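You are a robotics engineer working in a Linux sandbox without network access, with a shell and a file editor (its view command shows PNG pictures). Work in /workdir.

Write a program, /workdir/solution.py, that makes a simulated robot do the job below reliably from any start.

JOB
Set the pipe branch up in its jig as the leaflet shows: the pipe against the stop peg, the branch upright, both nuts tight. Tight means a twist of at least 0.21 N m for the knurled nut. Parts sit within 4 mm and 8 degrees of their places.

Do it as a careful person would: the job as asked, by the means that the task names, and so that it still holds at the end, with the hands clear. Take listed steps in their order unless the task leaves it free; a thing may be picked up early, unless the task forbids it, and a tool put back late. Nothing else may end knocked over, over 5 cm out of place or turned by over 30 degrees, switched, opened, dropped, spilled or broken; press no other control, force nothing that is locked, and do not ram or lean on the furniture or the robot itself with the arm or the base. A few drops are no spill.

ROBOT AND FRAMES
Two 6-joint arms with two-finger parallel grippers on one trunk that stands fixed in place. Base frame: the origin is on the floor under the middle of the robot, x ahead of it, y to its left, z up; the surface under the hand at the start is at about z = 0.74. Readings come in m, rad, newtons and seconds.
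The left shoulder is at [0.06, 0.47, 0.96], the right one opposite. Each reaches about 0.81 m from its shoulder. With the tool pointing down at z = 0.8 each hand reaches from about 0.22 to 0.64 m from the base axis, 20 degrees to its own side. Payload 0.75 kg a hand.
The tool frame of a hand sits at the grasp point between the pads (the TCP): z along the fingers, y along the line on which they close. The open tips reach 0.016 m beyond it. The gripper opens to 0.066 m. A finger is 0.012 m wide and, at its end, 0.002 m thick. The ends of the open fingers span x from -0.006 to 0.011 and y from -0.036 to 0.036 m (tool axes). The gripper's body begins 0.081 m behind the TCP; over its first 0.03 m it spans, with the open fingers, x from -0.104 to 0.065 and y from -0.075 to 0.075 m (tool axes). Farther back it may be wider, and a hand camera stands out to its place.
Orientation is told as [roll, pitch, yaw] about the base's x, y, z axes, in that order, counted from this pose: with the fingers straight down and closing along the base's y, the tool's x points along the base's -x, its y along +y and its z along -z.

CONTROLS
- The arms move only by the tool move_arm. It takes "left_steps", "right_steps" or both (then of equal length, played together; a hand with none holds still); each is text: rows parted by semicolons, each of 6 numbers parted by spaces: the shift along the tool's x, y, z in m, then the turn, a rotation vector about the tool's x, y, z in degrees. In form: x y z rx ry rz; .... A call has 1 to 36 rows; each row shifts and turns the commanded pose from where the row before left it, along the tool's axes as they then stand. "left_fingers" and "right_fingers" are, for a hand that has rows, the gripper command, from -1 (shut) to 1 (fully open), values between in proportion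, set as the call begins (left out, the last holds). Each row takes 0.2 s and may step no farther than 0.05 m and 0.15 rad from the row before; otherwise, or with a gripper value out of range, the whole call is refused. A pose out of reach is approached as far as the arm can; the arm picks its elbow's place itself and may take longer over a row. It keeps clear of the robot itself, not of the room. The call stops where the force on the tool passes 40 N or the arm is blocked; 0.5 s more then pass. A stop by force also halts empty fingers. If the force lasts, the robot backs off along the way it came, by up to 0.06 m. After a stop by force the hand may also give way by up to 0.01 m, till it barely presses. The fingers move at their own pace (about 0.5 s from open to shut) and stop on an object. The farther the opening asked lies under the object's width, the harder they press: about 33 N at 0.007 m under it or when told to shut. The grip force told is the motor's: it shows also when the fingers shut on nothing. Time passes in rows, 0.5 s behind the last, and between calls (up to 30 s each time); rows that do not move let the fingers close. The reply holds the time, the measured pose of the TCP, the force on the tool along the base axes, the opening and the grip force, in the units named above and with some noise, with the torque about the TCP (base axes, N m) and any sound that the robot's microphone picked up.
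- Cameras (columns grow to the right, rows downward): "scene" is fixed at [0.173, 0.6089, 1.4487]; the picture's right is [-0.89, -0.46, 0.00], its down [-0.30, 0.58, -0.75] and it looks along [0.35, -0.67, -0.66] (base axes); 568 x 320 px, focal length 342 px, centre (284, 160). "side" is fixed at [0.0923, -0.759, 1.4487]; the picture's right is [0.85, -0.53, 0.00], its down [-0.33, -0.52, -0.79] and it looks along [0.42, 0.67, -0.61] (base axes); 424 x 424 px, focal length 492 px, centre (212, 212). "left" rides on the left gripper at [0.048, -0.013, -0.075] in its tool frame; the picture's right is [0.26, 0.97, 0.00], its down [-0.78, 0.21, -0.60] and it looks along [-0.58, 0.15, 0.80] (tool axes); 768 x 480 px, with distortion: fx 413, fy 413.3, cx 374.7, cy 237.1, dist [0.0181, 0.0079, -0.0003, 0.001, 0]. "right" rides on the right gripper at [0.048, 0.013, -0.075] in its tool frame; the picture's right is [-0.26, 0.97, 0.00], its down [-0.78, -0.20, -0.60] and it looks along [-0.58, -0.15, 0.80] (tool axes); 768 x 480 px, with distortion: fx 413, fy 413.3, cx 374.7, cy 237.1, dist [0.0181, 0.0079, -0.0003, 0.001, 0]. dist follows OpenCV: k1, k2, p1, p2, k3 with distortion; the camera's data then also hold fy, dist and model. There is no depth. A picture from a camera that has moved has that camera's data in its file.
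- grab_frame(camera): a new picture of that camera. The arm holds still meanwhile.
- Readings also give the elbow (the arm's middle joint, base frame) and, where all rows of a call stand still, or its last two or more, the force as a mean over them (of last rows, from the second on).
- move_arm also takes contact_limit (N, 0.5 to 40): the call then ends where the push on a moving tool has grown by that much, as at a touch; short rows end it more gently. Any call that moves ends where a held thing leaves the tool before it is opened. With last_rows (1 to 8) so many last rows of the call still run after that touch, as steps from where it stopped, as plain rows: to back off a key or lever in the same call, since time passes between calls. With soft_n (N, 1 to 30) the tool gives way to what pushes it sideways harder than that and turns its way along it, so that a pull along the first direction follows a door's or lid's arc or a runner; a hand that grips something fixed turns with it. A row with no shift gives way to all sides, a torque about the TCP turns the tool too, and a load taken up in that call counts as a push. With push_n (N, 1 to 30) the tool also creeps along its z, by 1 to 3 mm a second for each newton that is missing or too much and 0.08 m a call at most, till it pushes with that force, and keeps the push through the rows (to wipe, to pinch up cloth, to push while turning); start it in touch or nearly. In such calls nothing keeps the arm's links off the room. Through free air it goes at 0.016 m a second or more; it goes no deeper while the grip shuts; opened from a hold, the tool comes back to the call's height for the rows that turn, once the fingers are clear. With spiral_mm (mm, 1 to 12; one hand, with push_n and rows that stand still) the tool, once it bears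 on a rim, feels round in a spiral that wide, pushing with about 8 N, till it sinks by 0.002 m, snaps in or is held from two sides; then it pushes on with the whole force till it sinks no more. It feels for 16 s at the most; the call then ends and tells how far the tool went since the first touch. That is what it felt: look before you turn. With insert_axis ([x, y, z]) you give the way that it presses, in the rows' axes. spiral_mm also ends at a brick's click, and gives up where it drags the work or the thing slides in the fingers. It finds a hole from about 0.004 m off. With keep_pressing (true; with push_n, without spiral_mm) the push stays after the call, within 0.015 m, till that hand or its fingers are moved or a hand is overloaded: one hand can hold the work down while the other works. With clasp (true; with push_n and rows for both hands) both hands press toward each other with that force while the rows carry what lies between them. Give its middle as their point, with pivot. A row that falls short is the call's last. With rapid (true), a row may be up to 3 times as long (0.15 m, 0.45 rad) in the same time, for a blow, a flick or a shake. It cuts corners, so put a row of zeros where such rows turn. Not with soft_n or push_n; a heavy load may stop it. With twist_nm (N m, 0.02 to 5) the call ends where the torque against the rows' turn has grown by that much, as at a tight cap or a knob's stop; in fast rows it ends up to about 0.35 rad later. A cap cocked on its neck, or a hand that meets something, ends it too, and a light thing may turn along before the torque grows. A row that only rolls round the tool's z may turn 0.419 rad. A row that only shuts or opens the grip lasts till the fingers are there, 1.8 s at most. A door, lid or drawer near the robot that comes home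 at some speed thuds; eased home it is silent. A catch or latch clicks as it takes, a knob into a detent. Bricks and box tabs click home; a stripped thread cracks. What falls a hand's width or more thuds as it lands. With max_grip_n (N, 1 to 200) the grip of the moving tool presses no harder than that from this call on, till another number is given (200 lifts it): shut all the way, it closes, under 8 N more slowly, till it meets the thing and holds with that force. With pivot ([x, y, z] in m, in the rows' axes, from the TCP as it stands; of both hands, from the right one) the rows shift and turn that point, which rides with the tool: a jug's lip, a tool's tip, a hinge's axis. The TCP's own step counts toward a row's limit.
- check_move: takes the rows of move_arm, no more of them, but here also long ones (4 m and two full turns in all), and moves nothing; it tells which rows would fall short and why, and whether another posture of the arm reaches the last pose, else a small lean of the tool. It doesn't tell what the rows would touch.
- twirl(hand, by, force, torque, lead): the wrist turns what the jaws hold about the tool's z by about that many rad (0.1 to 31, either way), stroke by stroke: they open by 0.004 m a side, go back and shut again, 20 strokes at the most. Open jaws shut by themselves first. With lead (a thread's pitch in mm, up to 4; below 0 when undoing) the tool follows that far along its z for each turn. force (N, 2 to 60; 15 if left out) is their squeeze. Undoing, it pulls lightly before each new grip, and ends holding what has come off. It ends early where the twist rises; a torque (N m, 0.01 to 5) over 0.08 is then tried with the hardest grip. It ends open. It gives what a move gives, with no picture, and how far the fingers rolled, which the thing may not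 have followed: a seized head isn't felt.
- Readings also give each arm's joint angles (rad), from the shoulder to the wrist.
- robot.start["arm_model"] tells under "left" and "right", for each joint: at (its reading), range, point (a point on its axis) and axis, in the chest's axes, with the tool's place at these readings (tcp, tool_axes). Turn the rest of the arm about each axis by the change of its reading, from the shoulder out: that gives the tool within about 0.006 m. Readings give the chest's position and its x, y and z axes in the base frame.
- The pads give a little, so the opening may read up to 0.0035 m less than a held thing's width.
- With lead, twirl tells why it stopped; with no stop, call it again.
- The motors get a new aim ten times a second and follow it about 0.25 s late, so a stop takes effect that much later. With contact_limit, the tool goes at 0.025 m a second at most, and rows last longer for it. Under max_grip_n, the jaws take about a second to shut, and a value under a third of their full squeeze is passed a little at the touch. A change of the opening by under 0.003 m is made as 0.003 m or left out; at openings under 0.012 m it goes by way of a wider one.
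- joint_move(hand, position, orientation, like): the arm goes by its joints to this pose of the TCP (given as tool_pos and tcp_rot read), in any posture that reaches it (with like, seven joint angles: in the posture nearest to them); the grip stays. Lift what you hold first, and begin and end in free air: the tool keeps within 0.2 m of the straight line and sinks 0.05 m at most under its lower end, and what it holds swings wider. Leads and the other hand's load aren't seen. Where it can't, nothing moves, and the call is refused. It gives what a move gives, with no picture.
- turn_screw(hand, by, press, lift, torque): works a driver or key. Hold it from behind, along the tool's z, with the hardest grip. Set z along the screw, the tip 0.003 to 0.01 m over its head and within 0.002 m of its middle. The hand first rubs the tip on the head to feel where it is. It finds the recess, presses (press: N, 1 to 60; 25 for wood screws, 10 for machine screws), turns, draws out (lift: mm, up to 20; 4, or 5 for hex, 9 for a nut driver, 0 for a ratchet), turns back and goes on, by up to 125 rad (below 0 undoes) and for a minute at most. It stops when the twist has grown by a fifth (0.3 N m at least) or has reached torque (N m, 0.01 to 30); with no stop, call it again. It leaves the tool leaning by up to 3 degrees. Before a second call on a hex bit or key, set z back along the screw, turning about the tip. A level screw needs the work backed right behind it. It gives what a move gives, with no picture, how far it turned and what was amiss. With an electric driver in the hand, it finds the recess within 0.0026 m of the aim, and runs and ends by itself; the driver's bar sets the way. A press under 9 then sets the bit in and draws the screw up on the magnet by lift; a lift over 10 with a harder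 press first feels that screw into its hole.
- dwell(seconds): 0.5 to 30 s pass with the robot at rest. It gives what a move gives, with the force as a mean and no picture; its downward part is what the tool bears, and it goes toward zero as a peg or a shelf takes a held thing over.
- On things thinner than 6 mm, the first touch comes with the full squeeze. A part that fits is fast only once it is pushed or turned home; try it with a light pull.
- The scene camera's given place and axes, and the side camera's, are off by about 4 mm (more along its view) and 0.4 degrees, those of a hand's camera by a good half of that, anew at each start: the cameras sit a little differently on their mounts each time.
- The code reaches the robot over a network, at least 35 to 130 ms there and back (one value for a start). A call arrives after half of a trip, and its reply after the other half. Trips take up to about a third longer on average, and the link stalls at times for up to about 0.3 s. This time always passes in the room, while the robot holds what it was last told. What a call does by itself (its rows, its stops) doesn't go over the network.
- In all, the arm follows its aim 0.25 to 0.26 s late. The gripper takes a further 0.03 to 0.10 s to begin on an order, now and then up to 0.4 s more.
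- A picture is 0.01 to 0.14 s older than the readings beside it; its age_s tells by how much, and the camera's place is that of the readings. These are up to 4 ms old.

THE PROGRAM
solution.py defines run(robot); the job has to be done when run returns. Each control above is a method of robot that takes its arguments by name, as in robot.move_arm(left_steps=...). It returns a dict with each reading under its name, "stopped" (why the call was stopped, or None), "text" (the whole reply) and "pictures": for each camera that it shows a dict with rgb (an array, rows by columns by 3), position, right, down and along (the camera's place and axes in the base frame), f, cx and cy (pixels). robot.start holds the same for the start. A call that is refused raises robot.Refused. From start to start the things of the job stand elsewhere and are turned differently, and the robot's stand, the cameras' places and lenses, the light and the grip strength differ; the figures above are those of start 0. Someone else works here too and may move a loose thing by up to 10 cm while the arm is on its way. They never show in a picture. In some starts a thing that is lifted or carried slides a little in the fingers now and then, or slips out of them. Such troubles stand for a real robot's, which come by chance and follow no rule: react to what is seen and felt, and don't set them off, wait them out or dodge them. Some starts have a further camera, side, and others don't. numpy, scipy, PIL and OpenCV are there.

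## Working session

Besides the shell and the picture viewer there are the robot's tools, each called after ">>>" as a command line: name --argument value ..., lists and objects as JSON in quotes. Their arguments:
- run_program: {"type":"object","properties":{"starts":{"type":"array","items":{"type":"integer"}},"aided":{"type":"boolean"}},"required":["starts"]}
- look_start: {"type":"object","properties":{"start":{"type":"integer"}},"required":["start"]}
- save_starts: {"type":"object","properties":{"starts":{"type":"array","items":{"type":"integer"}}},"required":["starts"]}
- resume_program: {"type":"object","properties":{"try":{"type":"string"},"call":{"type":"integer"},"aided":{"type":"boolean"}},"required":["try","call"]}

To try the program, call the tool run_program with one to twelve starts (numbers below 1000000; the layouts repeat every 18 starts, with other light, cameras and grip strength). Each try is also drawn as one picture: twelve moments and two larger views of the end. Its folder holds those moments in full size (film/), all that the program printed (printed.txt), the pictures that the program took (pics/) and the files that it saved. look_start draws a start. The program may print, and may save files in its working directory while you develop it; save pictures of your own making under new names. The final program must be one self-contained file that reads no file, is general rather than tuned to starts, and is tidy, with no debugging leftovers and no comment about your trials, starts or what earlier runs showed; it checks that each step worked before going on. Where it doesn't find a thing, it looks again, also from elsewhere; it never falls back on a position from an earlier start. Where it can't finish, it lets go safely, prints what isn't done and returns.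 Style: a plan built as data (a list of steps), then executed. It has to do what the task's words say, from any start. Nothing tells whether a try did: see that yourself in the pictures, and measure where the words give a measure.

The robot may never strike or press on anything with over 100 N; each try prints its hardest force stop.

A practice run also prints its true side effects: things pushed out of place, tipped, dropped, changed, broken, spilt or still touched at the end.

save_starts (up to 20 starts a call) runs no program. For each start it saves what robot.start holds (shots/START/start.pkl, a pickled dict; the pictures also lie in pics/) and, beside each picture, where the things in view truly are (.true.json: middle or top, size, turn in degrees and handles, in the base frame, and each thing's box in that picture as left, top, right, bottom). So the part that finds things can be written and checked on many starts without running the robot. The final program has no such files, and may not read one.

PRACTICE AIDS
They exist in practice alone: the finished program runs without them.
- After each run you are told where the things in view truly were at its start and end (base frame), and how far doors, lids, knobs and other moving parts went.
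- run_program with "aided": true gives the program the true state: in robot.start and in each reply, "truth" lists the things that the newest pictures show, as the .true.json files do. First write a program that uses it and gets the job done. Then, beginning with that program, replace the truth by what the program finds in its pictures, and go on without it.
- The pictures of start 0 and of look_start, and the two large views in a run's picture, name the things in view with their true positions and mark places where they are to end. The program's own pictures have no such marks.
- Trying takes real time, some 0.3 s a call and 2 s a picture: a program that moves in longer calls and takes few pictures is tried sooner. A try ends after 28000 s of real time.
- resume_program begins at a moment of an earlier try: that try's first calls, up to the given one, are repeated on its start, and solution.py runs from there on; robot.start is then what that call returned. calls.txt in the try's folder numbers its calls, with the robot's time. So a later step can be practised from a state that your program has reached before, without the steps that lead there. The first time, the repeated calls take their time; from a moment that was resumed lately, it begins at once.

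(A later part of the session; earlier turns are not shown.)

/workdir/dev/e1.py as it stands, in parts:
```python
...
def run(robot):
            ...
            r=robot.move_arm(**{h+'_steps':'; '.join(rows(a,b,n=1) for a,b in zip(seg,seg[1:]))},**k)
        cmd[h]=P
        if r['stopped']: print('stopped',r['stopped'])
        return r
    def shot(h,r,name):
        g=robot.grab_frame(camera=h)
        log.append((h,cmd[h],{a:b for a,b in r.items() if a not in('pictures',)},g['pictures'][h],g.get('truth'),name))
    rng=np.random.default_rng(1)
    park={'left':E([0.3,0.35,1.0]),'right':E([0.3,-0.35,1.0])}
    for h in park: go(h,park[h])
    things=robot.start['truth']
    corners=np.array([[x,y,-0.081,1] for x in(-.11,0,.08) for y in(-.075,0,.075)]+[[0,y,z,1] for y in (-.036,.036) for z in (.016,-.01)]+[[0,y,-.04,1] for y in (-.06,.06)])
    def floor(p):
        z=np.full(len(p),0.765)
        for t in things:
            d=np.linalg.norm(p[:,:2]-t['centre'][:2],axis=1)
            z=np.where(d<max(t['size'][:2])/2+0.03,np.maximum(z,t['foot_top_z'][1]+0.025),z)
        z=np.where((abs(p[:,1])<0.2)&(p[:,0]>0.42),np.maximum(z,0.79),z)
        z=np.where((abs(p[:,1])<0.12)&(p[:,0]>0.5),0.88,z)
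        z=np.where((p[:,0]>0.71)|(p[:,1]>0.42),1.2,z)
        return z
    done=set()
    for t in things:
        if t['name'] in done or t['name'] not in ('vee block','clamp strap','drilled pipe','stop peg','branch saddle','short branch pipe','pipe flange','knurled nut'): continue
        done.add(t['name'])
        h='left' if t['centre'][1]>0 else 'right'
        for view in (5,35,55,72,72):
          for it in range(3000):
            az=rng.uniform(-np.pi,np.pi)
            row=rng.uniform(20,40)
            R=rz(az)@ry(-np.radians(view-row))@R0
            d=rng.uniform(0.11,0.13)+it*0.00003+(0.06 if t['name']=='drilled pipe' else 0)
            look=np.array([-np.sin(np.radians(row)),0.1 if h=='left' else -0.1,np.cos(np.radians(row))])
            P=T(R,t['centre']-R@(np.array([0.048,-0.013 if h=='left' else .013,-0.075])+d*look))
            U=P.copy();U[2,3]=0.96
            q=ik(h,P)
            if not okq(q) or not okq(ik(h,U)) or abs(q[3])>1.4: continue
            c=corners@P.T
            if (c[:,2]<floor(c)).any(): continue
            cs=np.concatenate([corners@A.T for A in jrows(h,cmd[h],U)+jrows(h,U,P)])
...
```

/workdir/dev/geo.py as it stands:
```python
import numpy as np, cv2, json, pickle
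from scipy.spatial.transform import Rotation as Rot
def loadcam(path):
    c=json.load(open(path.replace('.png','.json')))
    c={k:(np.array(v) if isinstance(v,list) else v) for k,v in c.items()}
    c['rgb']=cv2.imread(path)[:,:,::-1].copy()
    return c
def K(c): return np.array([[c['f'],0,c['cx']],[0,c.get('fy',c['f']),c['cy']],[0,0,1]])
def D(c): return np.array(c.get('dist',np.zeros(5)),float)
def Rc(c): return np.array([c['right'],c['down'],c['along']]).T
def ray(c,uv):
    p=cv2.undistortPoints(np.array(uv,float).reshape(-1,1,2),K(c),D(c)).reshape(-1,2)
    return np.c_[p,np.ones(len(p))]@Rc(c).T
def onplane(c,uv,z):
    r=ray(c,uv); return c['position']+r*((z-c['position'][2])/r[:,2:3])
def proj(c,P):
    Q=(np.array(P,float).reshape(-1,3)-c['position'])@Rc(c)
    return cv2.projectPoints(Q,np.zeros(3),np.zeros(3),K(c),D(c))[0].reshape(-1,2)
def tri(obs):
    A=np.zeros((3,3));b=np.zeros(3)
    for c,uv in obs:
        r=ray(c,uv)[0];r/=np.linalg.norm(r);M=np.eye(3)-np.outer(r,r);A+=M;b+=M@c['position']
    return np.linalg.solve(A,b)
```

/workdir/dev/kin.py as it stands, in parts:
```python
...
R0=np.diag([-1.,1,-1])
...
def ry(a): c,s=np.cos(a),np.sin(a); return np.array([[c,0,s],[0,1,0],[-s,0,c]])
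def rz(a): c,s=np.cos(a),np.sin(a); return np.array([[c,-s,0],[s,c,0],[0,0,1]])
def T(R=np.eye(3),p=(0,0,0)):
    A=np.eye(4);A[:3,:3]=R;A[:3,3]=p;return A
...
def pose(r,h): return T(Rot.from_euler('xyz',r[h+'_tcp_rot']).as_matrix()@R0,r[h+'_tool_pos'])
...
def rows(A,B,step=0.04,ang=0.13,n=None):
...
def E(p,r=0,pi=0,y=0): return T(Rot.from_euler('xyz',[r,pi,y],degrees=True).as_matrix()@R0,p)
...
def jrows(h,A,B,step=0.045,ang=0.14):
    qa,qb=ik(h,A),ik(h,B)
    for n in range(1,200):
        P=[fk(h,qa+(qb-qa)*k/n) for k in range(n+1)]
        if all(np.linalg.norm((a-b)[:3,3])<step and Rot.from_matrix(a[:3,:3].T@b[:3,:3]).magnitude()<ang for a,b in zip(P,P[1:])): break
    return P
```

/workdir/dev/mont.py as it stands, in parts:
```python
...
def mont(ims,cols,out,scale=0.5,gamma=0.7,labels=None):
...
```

View /workdir/v/a.png

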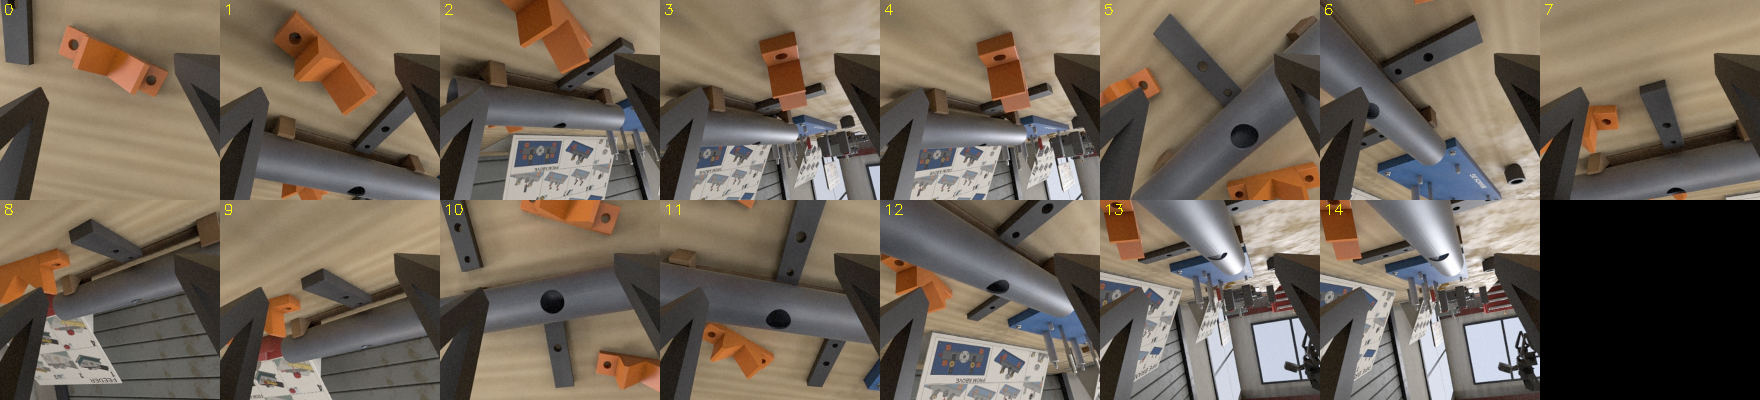

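```bash
cd /workdir; sed -i "s/E(\[0.3,0.35,1.0\])/E([0.3,0.25,1.0])/; s/not in ('vee block','clamp strap','drilled pipe',/not in (/; s/range(3000)/range(1500)/; s/it\*0.00003/it*0.00005/; s/(5,35,55,72,72)/(5,25,45,60,75)/" dev/e1.py; cat dev/kin.py dev/e1.py > solution.py
```

```text
(no output)
```

>>> run_program --starts '[8,12]' --aided true

```text
start 8: the program ran to its end; ended at 141 s after 91 calls; force stops 0; side effects: none; picture: runs/008_start8/film.png
truly, at the start (base frame, m): vee block middle [0.682, -0.307, 0.757], turned -173.0 degrees; clamp strap middle [0.341, -0.168, 0.745], turned -88.0 degrees; vee block middle [0.348, -0.049, 0.757], turned 145.0 degrees; clamp strap middle [0.755, -0.335, 0.745], turned -5.0 degrees; drilled pipe middle [0.495, -0.364, 0.764], turned 19.0 degrees; stop peg middle [0.546, 0.215, 0.771], turned -43.0 degrees; branch saddle middle [0.397, 0.226, 0.755], turned -29.0 degrees; short branch pipe middle [0.505, 0.281, 0.77], turned 56.0 degrees; pipe flange middle [0.575, 0.373, 0.749], turned 116.0 degrees; knurled nut middle [0.327, 0.066, 0.748], turned -97.0 degrees; knurled nut middle [0.49, 0.36, 0.748], turned 43.0 degrees
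truly, at the end (base frame, m): vee block middle [0.682, -0.307, 0.757], turned -173.0 degrees; clamp strap middle [0.341, -0.168, 0.745], turned -88.0 degrees; vee block middle [0.348, -0.049, 0.757], turned 145.0 degrees; clamp strap middle [0.755, -0.335, 0.745], turned -5.0 degrees; drilled pipe middle [0.495, -0.364, 0.764], turned 19.0 degrees; stop peg middle [0.546, 0.215, 0.771], turned -43.0 degrees; branch saddle middle [0.397, 0.226, 0.755], turned -29.0 degrees; short branch pipe middle [0.505, 0.281, 0.77], turned 56.0 degrees; pipe flange middle [0.575, 0.373, 0.749], turned 116.0 degrees; knurled nut middle [0.327, 0.066, 0.748], turned -97.0 degrees; knurled nut middle [0.49, 0.36, 0.748], turned 43.0 degrees; scrap tray middle [0.531, -0.55, 0.754], turned -90.0 degrees; square tube leg middle [0.515, 0.49, 0.795], turned -90.0 degrees

start 12: the program ran to its end; ended at 147 s after 91 calls; force stops 0; side effects: none; picture: runs/008_start12/film.png
truly, at the start (base frame, m): vee block middle [0.311, -0.097, 0.757], turned 140.0 degrees; clamp strap middle [0.281, -0.233, 0.745], turned 179.0 degrees; vee block middle [0.692, -0.461, 0.757], turned 95.0 degrees; clamp strap middle [0.574, -0.384, 0.745], turned -110.0 degrees; drilled pipe middle [0.529, -0.316, 0.763], turned 176.0 degrees; stop peg middle [0.479, 0.249, 0.771], turned 95.0 degrees; branch saddle middle [0.705, 0.272, 0.755], turned 18.0 degrees; short branch pipe middle [0.527, 0.203, 0.77], turned -25.0 degrees; pipe flange middle [0.468, 0.317, 0.749], turned 35.0 degrees; knurled nut middle [0.362, 0.162, 0.748], turned 105.0 degrees; knurled nut middle [0.382, 0.269, 0.748], turned 178.0 degrees
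truly, at the end (base frame, m): vee block middle [0.311, -0.097, 0.757], turned 140.0 degrees; clamp strap middle [0.281, -0.233, 0.745], turned 179.0 degrees; vee block middle [0.692, -0.461, 0.757], turned 95.0 degrees; clamp strap middle [0.574, -0.384, 0.745], turned -110.0 degrees; drilled pipe middle [0.529, -0.316, 0.763], turned 176.0 degrees; stop peg middle [0.479, 0.249, 0.771], turned 95.0 degrees; branch saddle middle [0.794, 0.273, 0.755], turned 17.0 degrees; short branch pipe middle [0.527, 0.203, 0.77], turned -25.0 degrees; pipe flange middle [0.468, 0.317, 0.749], turned 35.0 degrees; knurled nut middle [0.362, 0.162, 0.748], turned 105.0 degrees; knurled nut middle [0.382, 0.269, 0.748], turned 178.0 degrees; square tube leg middle [0.465, 0.49, 0.795], turned -90.0 degrees; scrap tray middle [0.481, -0.55, 0.754], turned -90.0 degrees; square tube leg middle [0.555, 0.49, 0.795], turned -90.0 degrees
```

```bash
cd /workdir; python3 - <<'E'
import sys;sys.path.insert(0,'dev')
from mont import *
from geo import *
import pickle
ims=[];lab=[]
for s in (8,12):
  log=pickle.load(open(f'runs/008_start{s}/log.pkl','rb'))
  for k,l in enumerate(log):
    t=[t for t in l[4] if t['name']==l[5]]
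    u=min([proj(l[3],x['centre'])[0] for x in t],key=lambda u:np.linalg.norm(u-[380,200])).astype(int)
    x0=max(0,u[0]-110);y0=max(0,u[1]-110)
    ims.append(l[3]['rgb'][y0:y0+220,x0:x0+220]);lab.append(f'{s}:{k}')
mont(ims,8,'v/a.png',scale=1,labels=lab)
E
```

```text
(no output)
```

View /workdir/v/a.png

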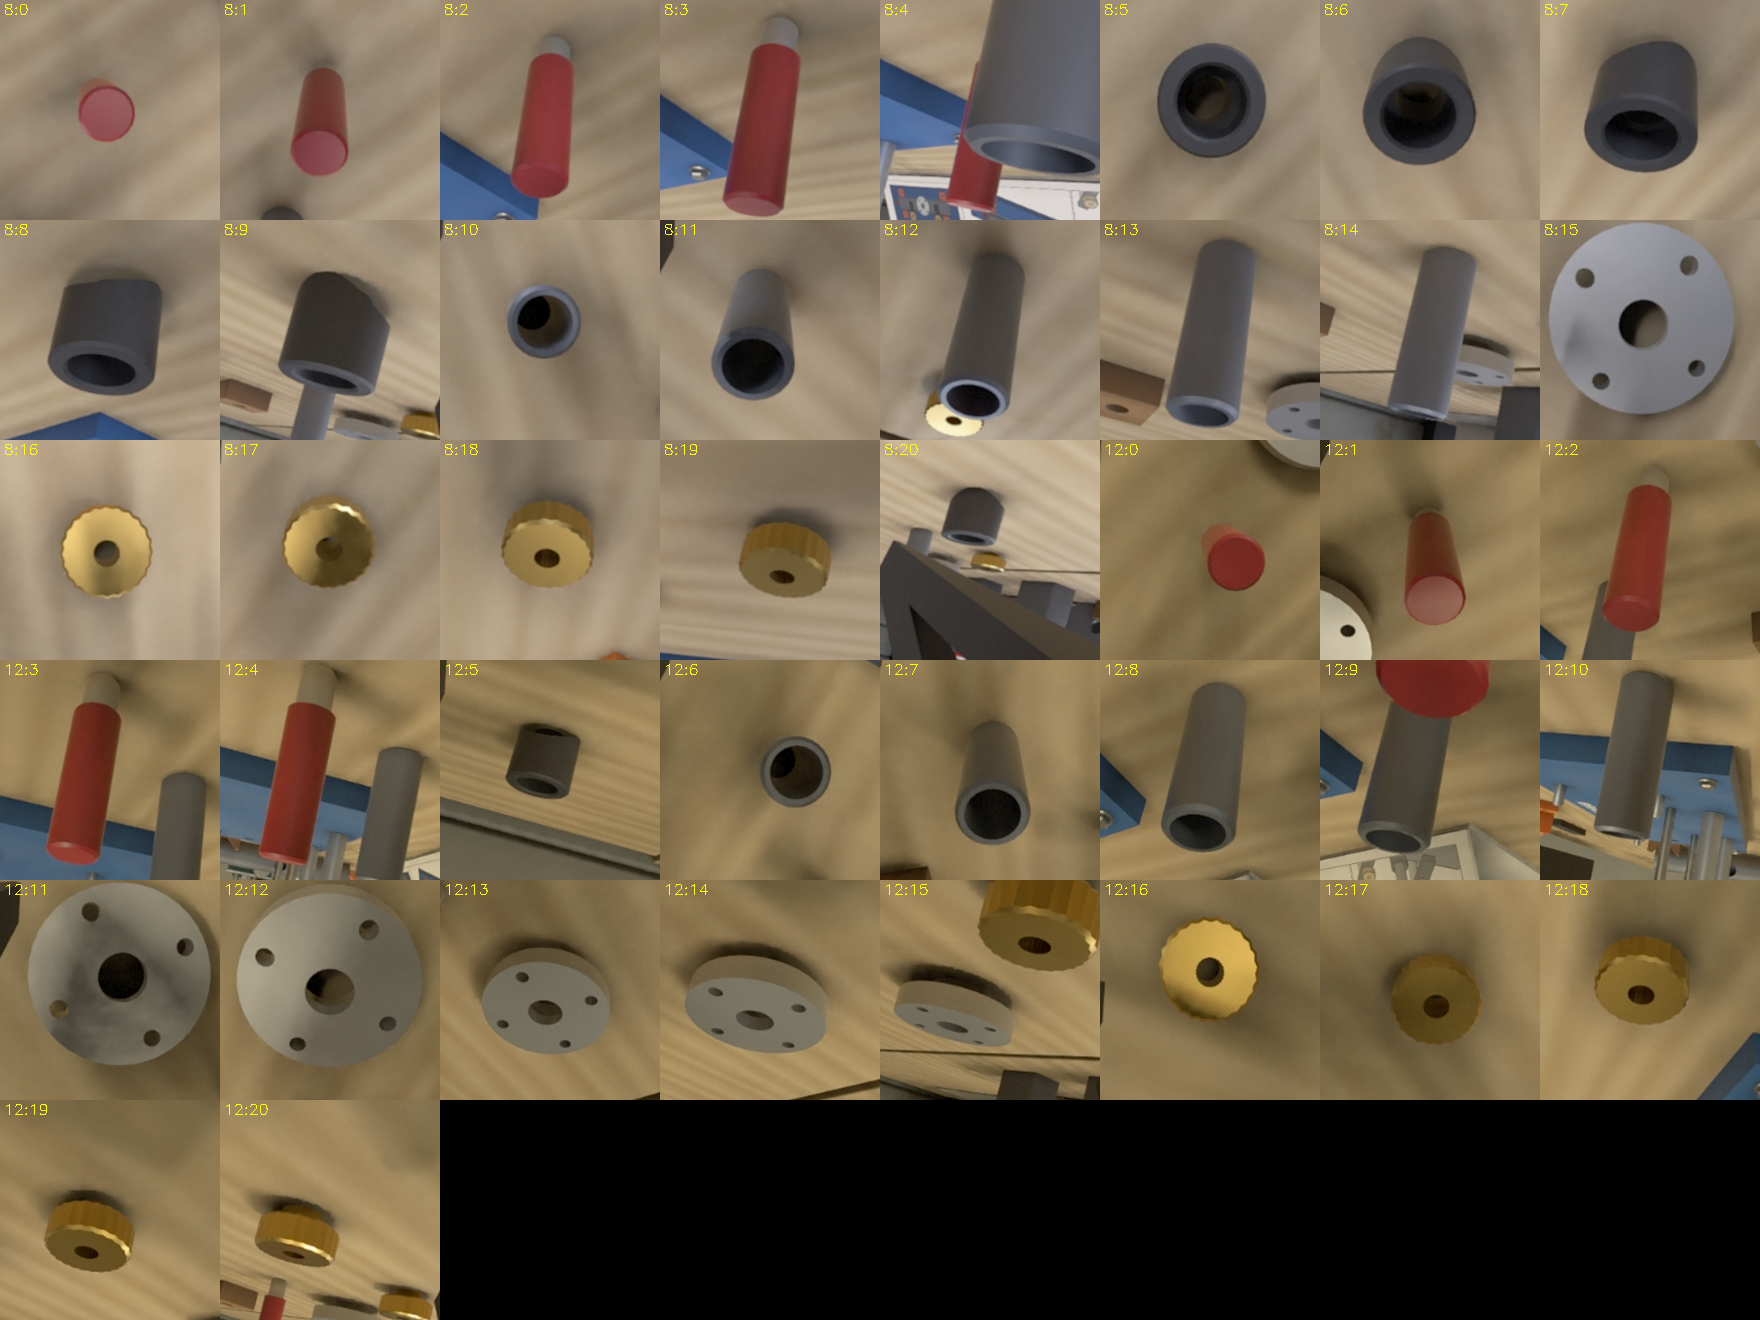

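```bash
cd /workdir
cat > dev/e1.py <<'E'
import pickle
def run(robot):
    log=[]
    cmd={h:pose(robot.start,h) for h in('left','right')}
    def go(h,P,line=False,**k):
        path=jrows(h,cmd[h],P)
        for i in range(0,len(path)-1,36):
            seg=path[i:i+37]
            r=robot.move_arm(**{h+'_steps':'; '.join(rows(a,b,n=1) for a,b in zip(seg,seg[1:]))},**k)
        cmd[h]=P
        if r['stopped']: print('stopped',r['stopped'])
        return r
    def shot(h,r,name):
        g=robot.grab_frame(camera=h)
        log.append((h,cmd[h],{a:b for a,b in r.items() if a not in('pictures',)},g['pictures'][h],g.get('truth'),name))
    go('right',E([0.35,-0.3,1.05]))
    go('left',E([0.38,0.1,0.95]))
    R=rz(np.pi/2)@ry(-np.radians(90-24))@R0
    go('right',T(R,[0.38+0.013,-0.14,1.07]))
    for yaw,f in((0,1),(-90,1),(90,1),(90,-0.25),(-45,1)):
        r=go('left',E([0.38,0.1,0.95],0,0,yaw),left_fingers=f);shot('right',r,'hand')
    go('left',E([0.38,0.3,0.95]))
    go('right',E([0.35,-0.3,1.05]))
    for f in(1,0.75,0.3,0.0,-0.3,-0.6,-1):
        r=robot.move_arm(left_steps='0 0 0 0 0 0',right_steps='0 0 0 0 0 0',left_fingers=f,right_fingers=f)
        shot('right',r,'own');shot('left',r,'own');print(f,r['left_gripper_width'],r['right_gripper_width'],r['left_finger_force'],r['time'])
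    pickle.dump(log,open('log.pkl','wb'))
E
cat dev/kin.py dev/e1.py > solution.py
```

```text
(no output)
```

>>> run_program --starts '[8]' --aided true

```text
start 8: the program ran to its end; ended at 36 s after 36 calls; force stops 0; side effects: none; picture: runs/009_start8/film.png
truly, at the start (base frame, m): vee block middle [0.682, -0.307, 0.757], turned -173.0 degrees; clamp strap middle [0.341, -0.168, 0.745], turned -88.0 degrees; vee block middle [0.348, -0.049, 0.757], turned 145.0 degrees; clamp strap middle [0.755, -0.335, 0.745], turned -5.0 degrees; drilled pipe middle [0.495, -0.364, 0.764], turned 19.0 degrees; stop peg middle [0.546, 0.215, 0.771], turned -43.0 degrees; branch saddle middle [0.397, 0.226, 0.755], turned -29.0 degrees; short branch pipe middle [0.505, 0.281, 0.77], turned 56.0 degrees; pipe flange middle [0.575, 0.373, 0.749], turned 116.0 degrees; knurled nut middle [0.327, 0.066, 0.748], turned -97.0 degrees; knurled nut middle [0.49, 0.36, 0.748], turned 43.0 degrees
truly, at the end (base frame, m): vee block middle [0.682, -0.307, 0.757], turned -173.0 degrees; clamp strap middle [0.341, -0.168, 0.745], turned -88.0 degrees; vee block middle [0.348, -0.049, 0.757], turned 145.0 degrees; clamp strap middle [0.755, -0.335, 0.745], turned -5.0 degrees; drilled pipe middle [0.495, -0.364, 0.764], turned 19.0 degrees; stop peg middle [0.546, 0.215, 0.771], turned -43.0 degrees; branch saddle middle [0.397, 0.226, 0.755], turned -29.0 degrees; short branch pipe middle [0.505, 0.281, 0.77], turned 56.0 degrees; pipe flange middle [0.575, 0.373, 0.749], turned 116.0 degrees; knurled nut middle [0.327, 0.066, 0.748], turned -97.0 degrees; knurled nut middle [0.49, 0.36, 0.748], turned 43.0 degrees; square tube leg middle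 [0.515, 0.49, 0.795], turned -90.0 degrees; square tube leg middle [0.605, 0.49, 0.795], turned -90.0 degrees; short apron middle [0.57, 0.564, 0.769], turned 0.0 degrees; cross rib middle [0.57, 0.598, 0.769], turned 0.0 degrees; short apron middle [0.57, 0.632, 0.769], turned 0.0 degrees
1 0.066 0.066 0.1 29.0
0.75 0.0581 0.0581 0.0 29.9
0.3 0.0428 0.0428 0.2 31.0
0.0 0.033 0.033 0.0 32.6
-0.3 0.0231 0.0231 0.0 33.7
-0.6 0.0129 0.0129 0.0 34.6
-1 0.0 0.0 24.9 35.7
```

```bash
cd /workdir; cat runs/009_start8/printed.txt; python3 - <<'E'
import sys;sys.path.insert(0,'dev')
from mont import *
from geo import *
log=pickle.load(open(f'runs/009_start8/log.pkl','rb'))
mont([l[3]['rgb'] for l in log[:4]],2,'v/a.png',scale=1,gamma=0.5)
E
```

```text
1 0.066 0.066 0.1 29.0
0.75 0.0581 0.0581 0.0 29.9
0.3 0.0428 0.0428 0.2 31.0
0.0 0.033 0.033 0.0 32.6
-0.3 0.0231 0.0231 0.0 33.7
-0.6 0.0129 0.0129 0.0 34.6
-1 0.0 0.0 24.9 35.7
```

View /workdir/v/a.png

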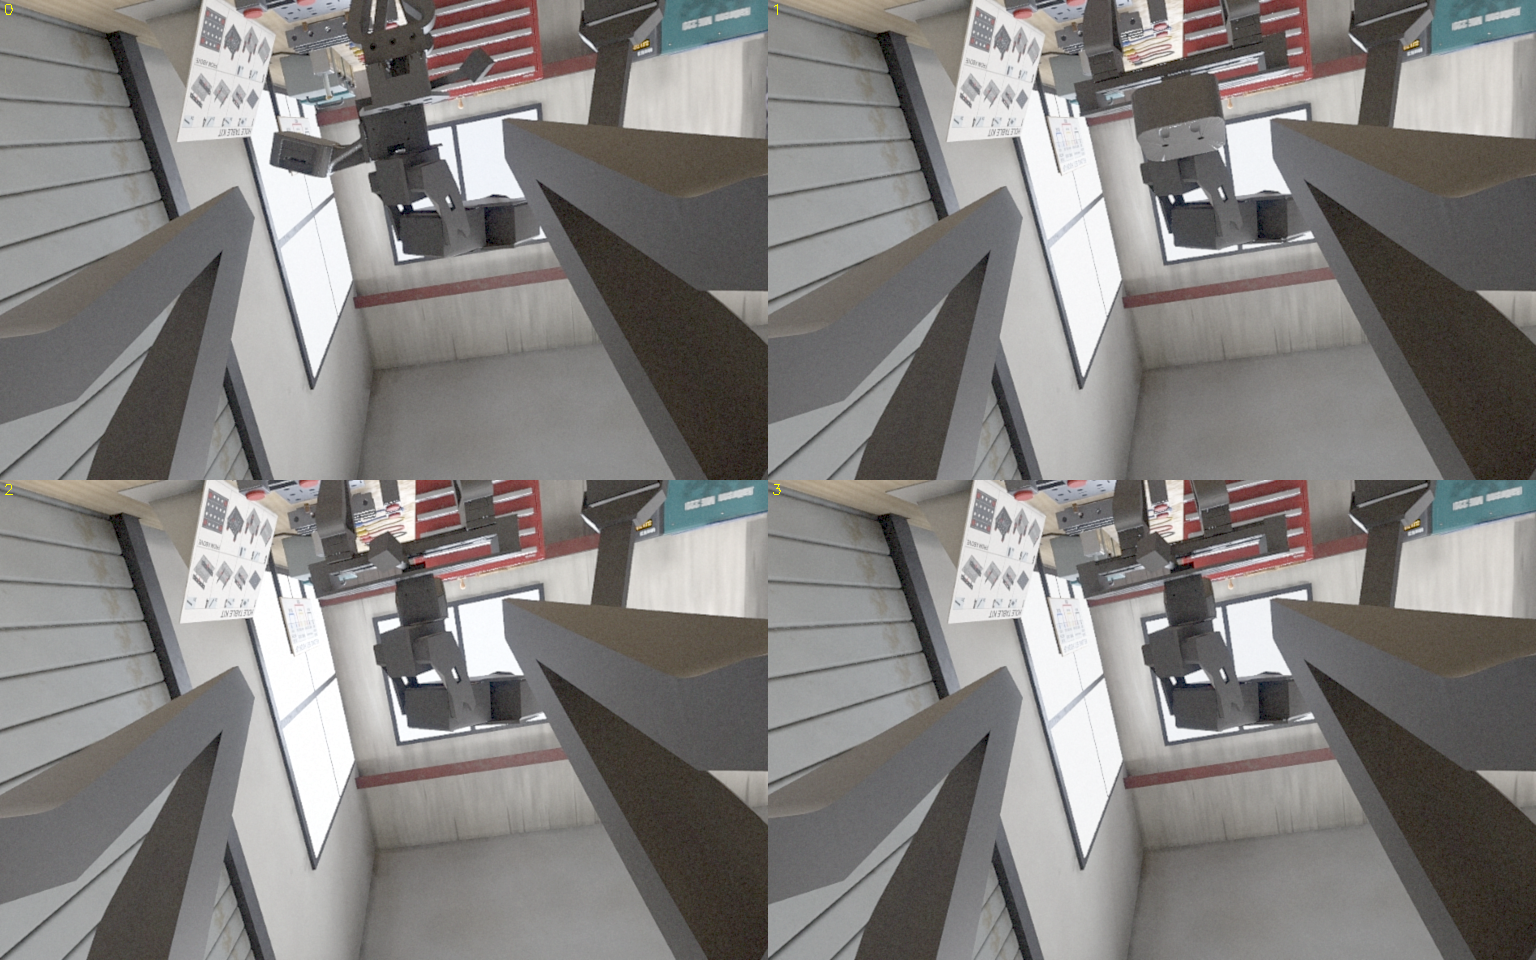

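```bash
cd /workdir; sed -i "s/E(\[0.38,0.1,0.95\]/E([0.38,0.08,1.03]/g; s/for f in(1,0.75,0.3,0.0,-0.3,-0.6,-1)/for f in()/; s/(90,-0.25),(-45,1)/(90,-0.25),(0,-1)/" dev/e1.py; cat dev/kin.py dev/e1.py > solution.py
```

```text
(no output)
```

>>> run_program --starts '[8]' --aided true

```text
start 8: the program ran to its end; ended at 27 s after 15 calls; force stops 0; side effects: none; picture: runs/010_start8/film.png
truly, at the start (base frame, m): vee block middle [0.682, -0.307, 0.757], turned -173.0 degrees; clamp strap middle [0.341, -0.168, 0.745], turned -88.0 degrees; vee block middle [0.348, -0.049, 0.757], turned 145.0 degrees; clamp strap middle [0.755, -0.335, 0.745], turned -5.0 degrees; drilled pipe middle [0.495, -0.364, 0.764], turned 19.0 degrees; stop peg middle [0.546, 0.215, 0.771], turned -43.0 degrees; branch saddle middle [0.397, 0.226, 0.755], turned -29.0 degrees; short branch pipe middle [0.505, 0.281, 0.77], turned 56.0 degrees; pipe flange middle [0.575, 0.373, 0.749], turned 116.0 degrees; knurled nut middle [0.327, 0.066, 0.748], turned -97.0 degrees; knurled nut middle [0.49, 0.36, 0.748], turned 43.0 degrees
truly, at the end (base frame, m): vee block middle [0.682, -0.307, 0.757], turned -173.0 degrees; clamp strap middle [0.341, -0.168, 0.745], turned -88.0 degrees; vee block middle [0.348, -0.049, 0.757], turned 145.0 degrees; clamp strap middle [0.755, -0.335, 0.745], turned -5.0 degrees; drilled pipe middle [0.495, -0.364, 0.764], turned 19.0 degrees; stop peg middle [0.546, 0.215, 0.771], turned -43.0 degrees; branch saddle middle [0.397, 0.226, 0.755], turned -29.0 degrees; short branch pipe middle [0.505, 0.281, 0.77], turned 56.0 degrees; pipe flange middle [0.575, 0.373, 0.749], turned 116.0 degrees; knurled nut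 middle [0.327, 0.066, 0.748], turned -97.0 degrees; knurled nut middle [0.49, 0.36, 0.748], turned 43.0 degrees; square tube leg middle [0.515, 0.49, 0.795], turned -90.0 degrees; square tube leg middle [0.605, 0.49, 0.795], turned -90.0 degrees; short apron middle [0.57, 0.564, 0.769], turned 0.0 degrees; cross rib middle [0.57, 0.598, 0.769], turned 0.0 degrees; short apron middle [0.57, 0.632, 0.769], turned 0.0 degrees
```

```bash
cd /workdir; python3 - <<'E'
import sys;sys.path.insert(0,'dev')
from mont import *
from geo import *
from kin import *
log=pickle.load(open(f'runs/010_start8/log.pkl','rb'))
ims=[]
for k,(ax,off) in zip((0,2,3),((0,-0.02),(1,0.015),(1,0.015))):
    l=log[k];P=pose(l[2],'left');c=l[3]
    s=0.0003
    a,z=np.meshgrid(np.arange(-0.125 if ax==0 else -0.085,0.085,s),np.arange(-0.2,0.03,s))
    X=np.zeros(a.shape+(3,));X[...,ax]=a;X[...,1-ax]=0;X[...,2]=z
    uv=proj(c,X.reshape(-1,3)@P[:3,:3].T+P[:3,3]).reshape(a.shape+(2,)).astype(np.float32)
    im=cv2.remap(c['rgb'],uv,None,cv2.INTER_CUBIC);im=(255*(im/255.)**0.5).astype(np.uint8).copy()
    for v in np.arange(-120,81,20):
        x=int((v/1000-a[0,0])/s);cv2.line(im,(x,0),(x,2000),(255,255,0),1) if v==0 else cv2.line(im,(x,0),(x,10),(255,255,0),1);cv2.putText(im,str(v),(x-10,22),0,.4,(255,255,0))
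    for v in np.arange(-180,21,20):
        y=int((v/1000+0.2)/s);cv2.line(im,(0,y),(2000 if v==0 else 10,y),(255,255,0),1);cv2.putText(im,str(v),(12,y+4),0,.4,(255,255,0))
    print((c['position']-P[:3,3])@P[:3,:3])
    ims.append(im)
cv2.imwrite('v/a.png',np.hstack(ims)[:,:,::-1])
E
```

```text
[ 0.00256259 -0.30967574 -0.02556602]
[ 3.09301718e-01 -2.43506632e-04 -2.80015675e-02]
[ 0.30920094  0.00044057 -0.0279976 ]
```

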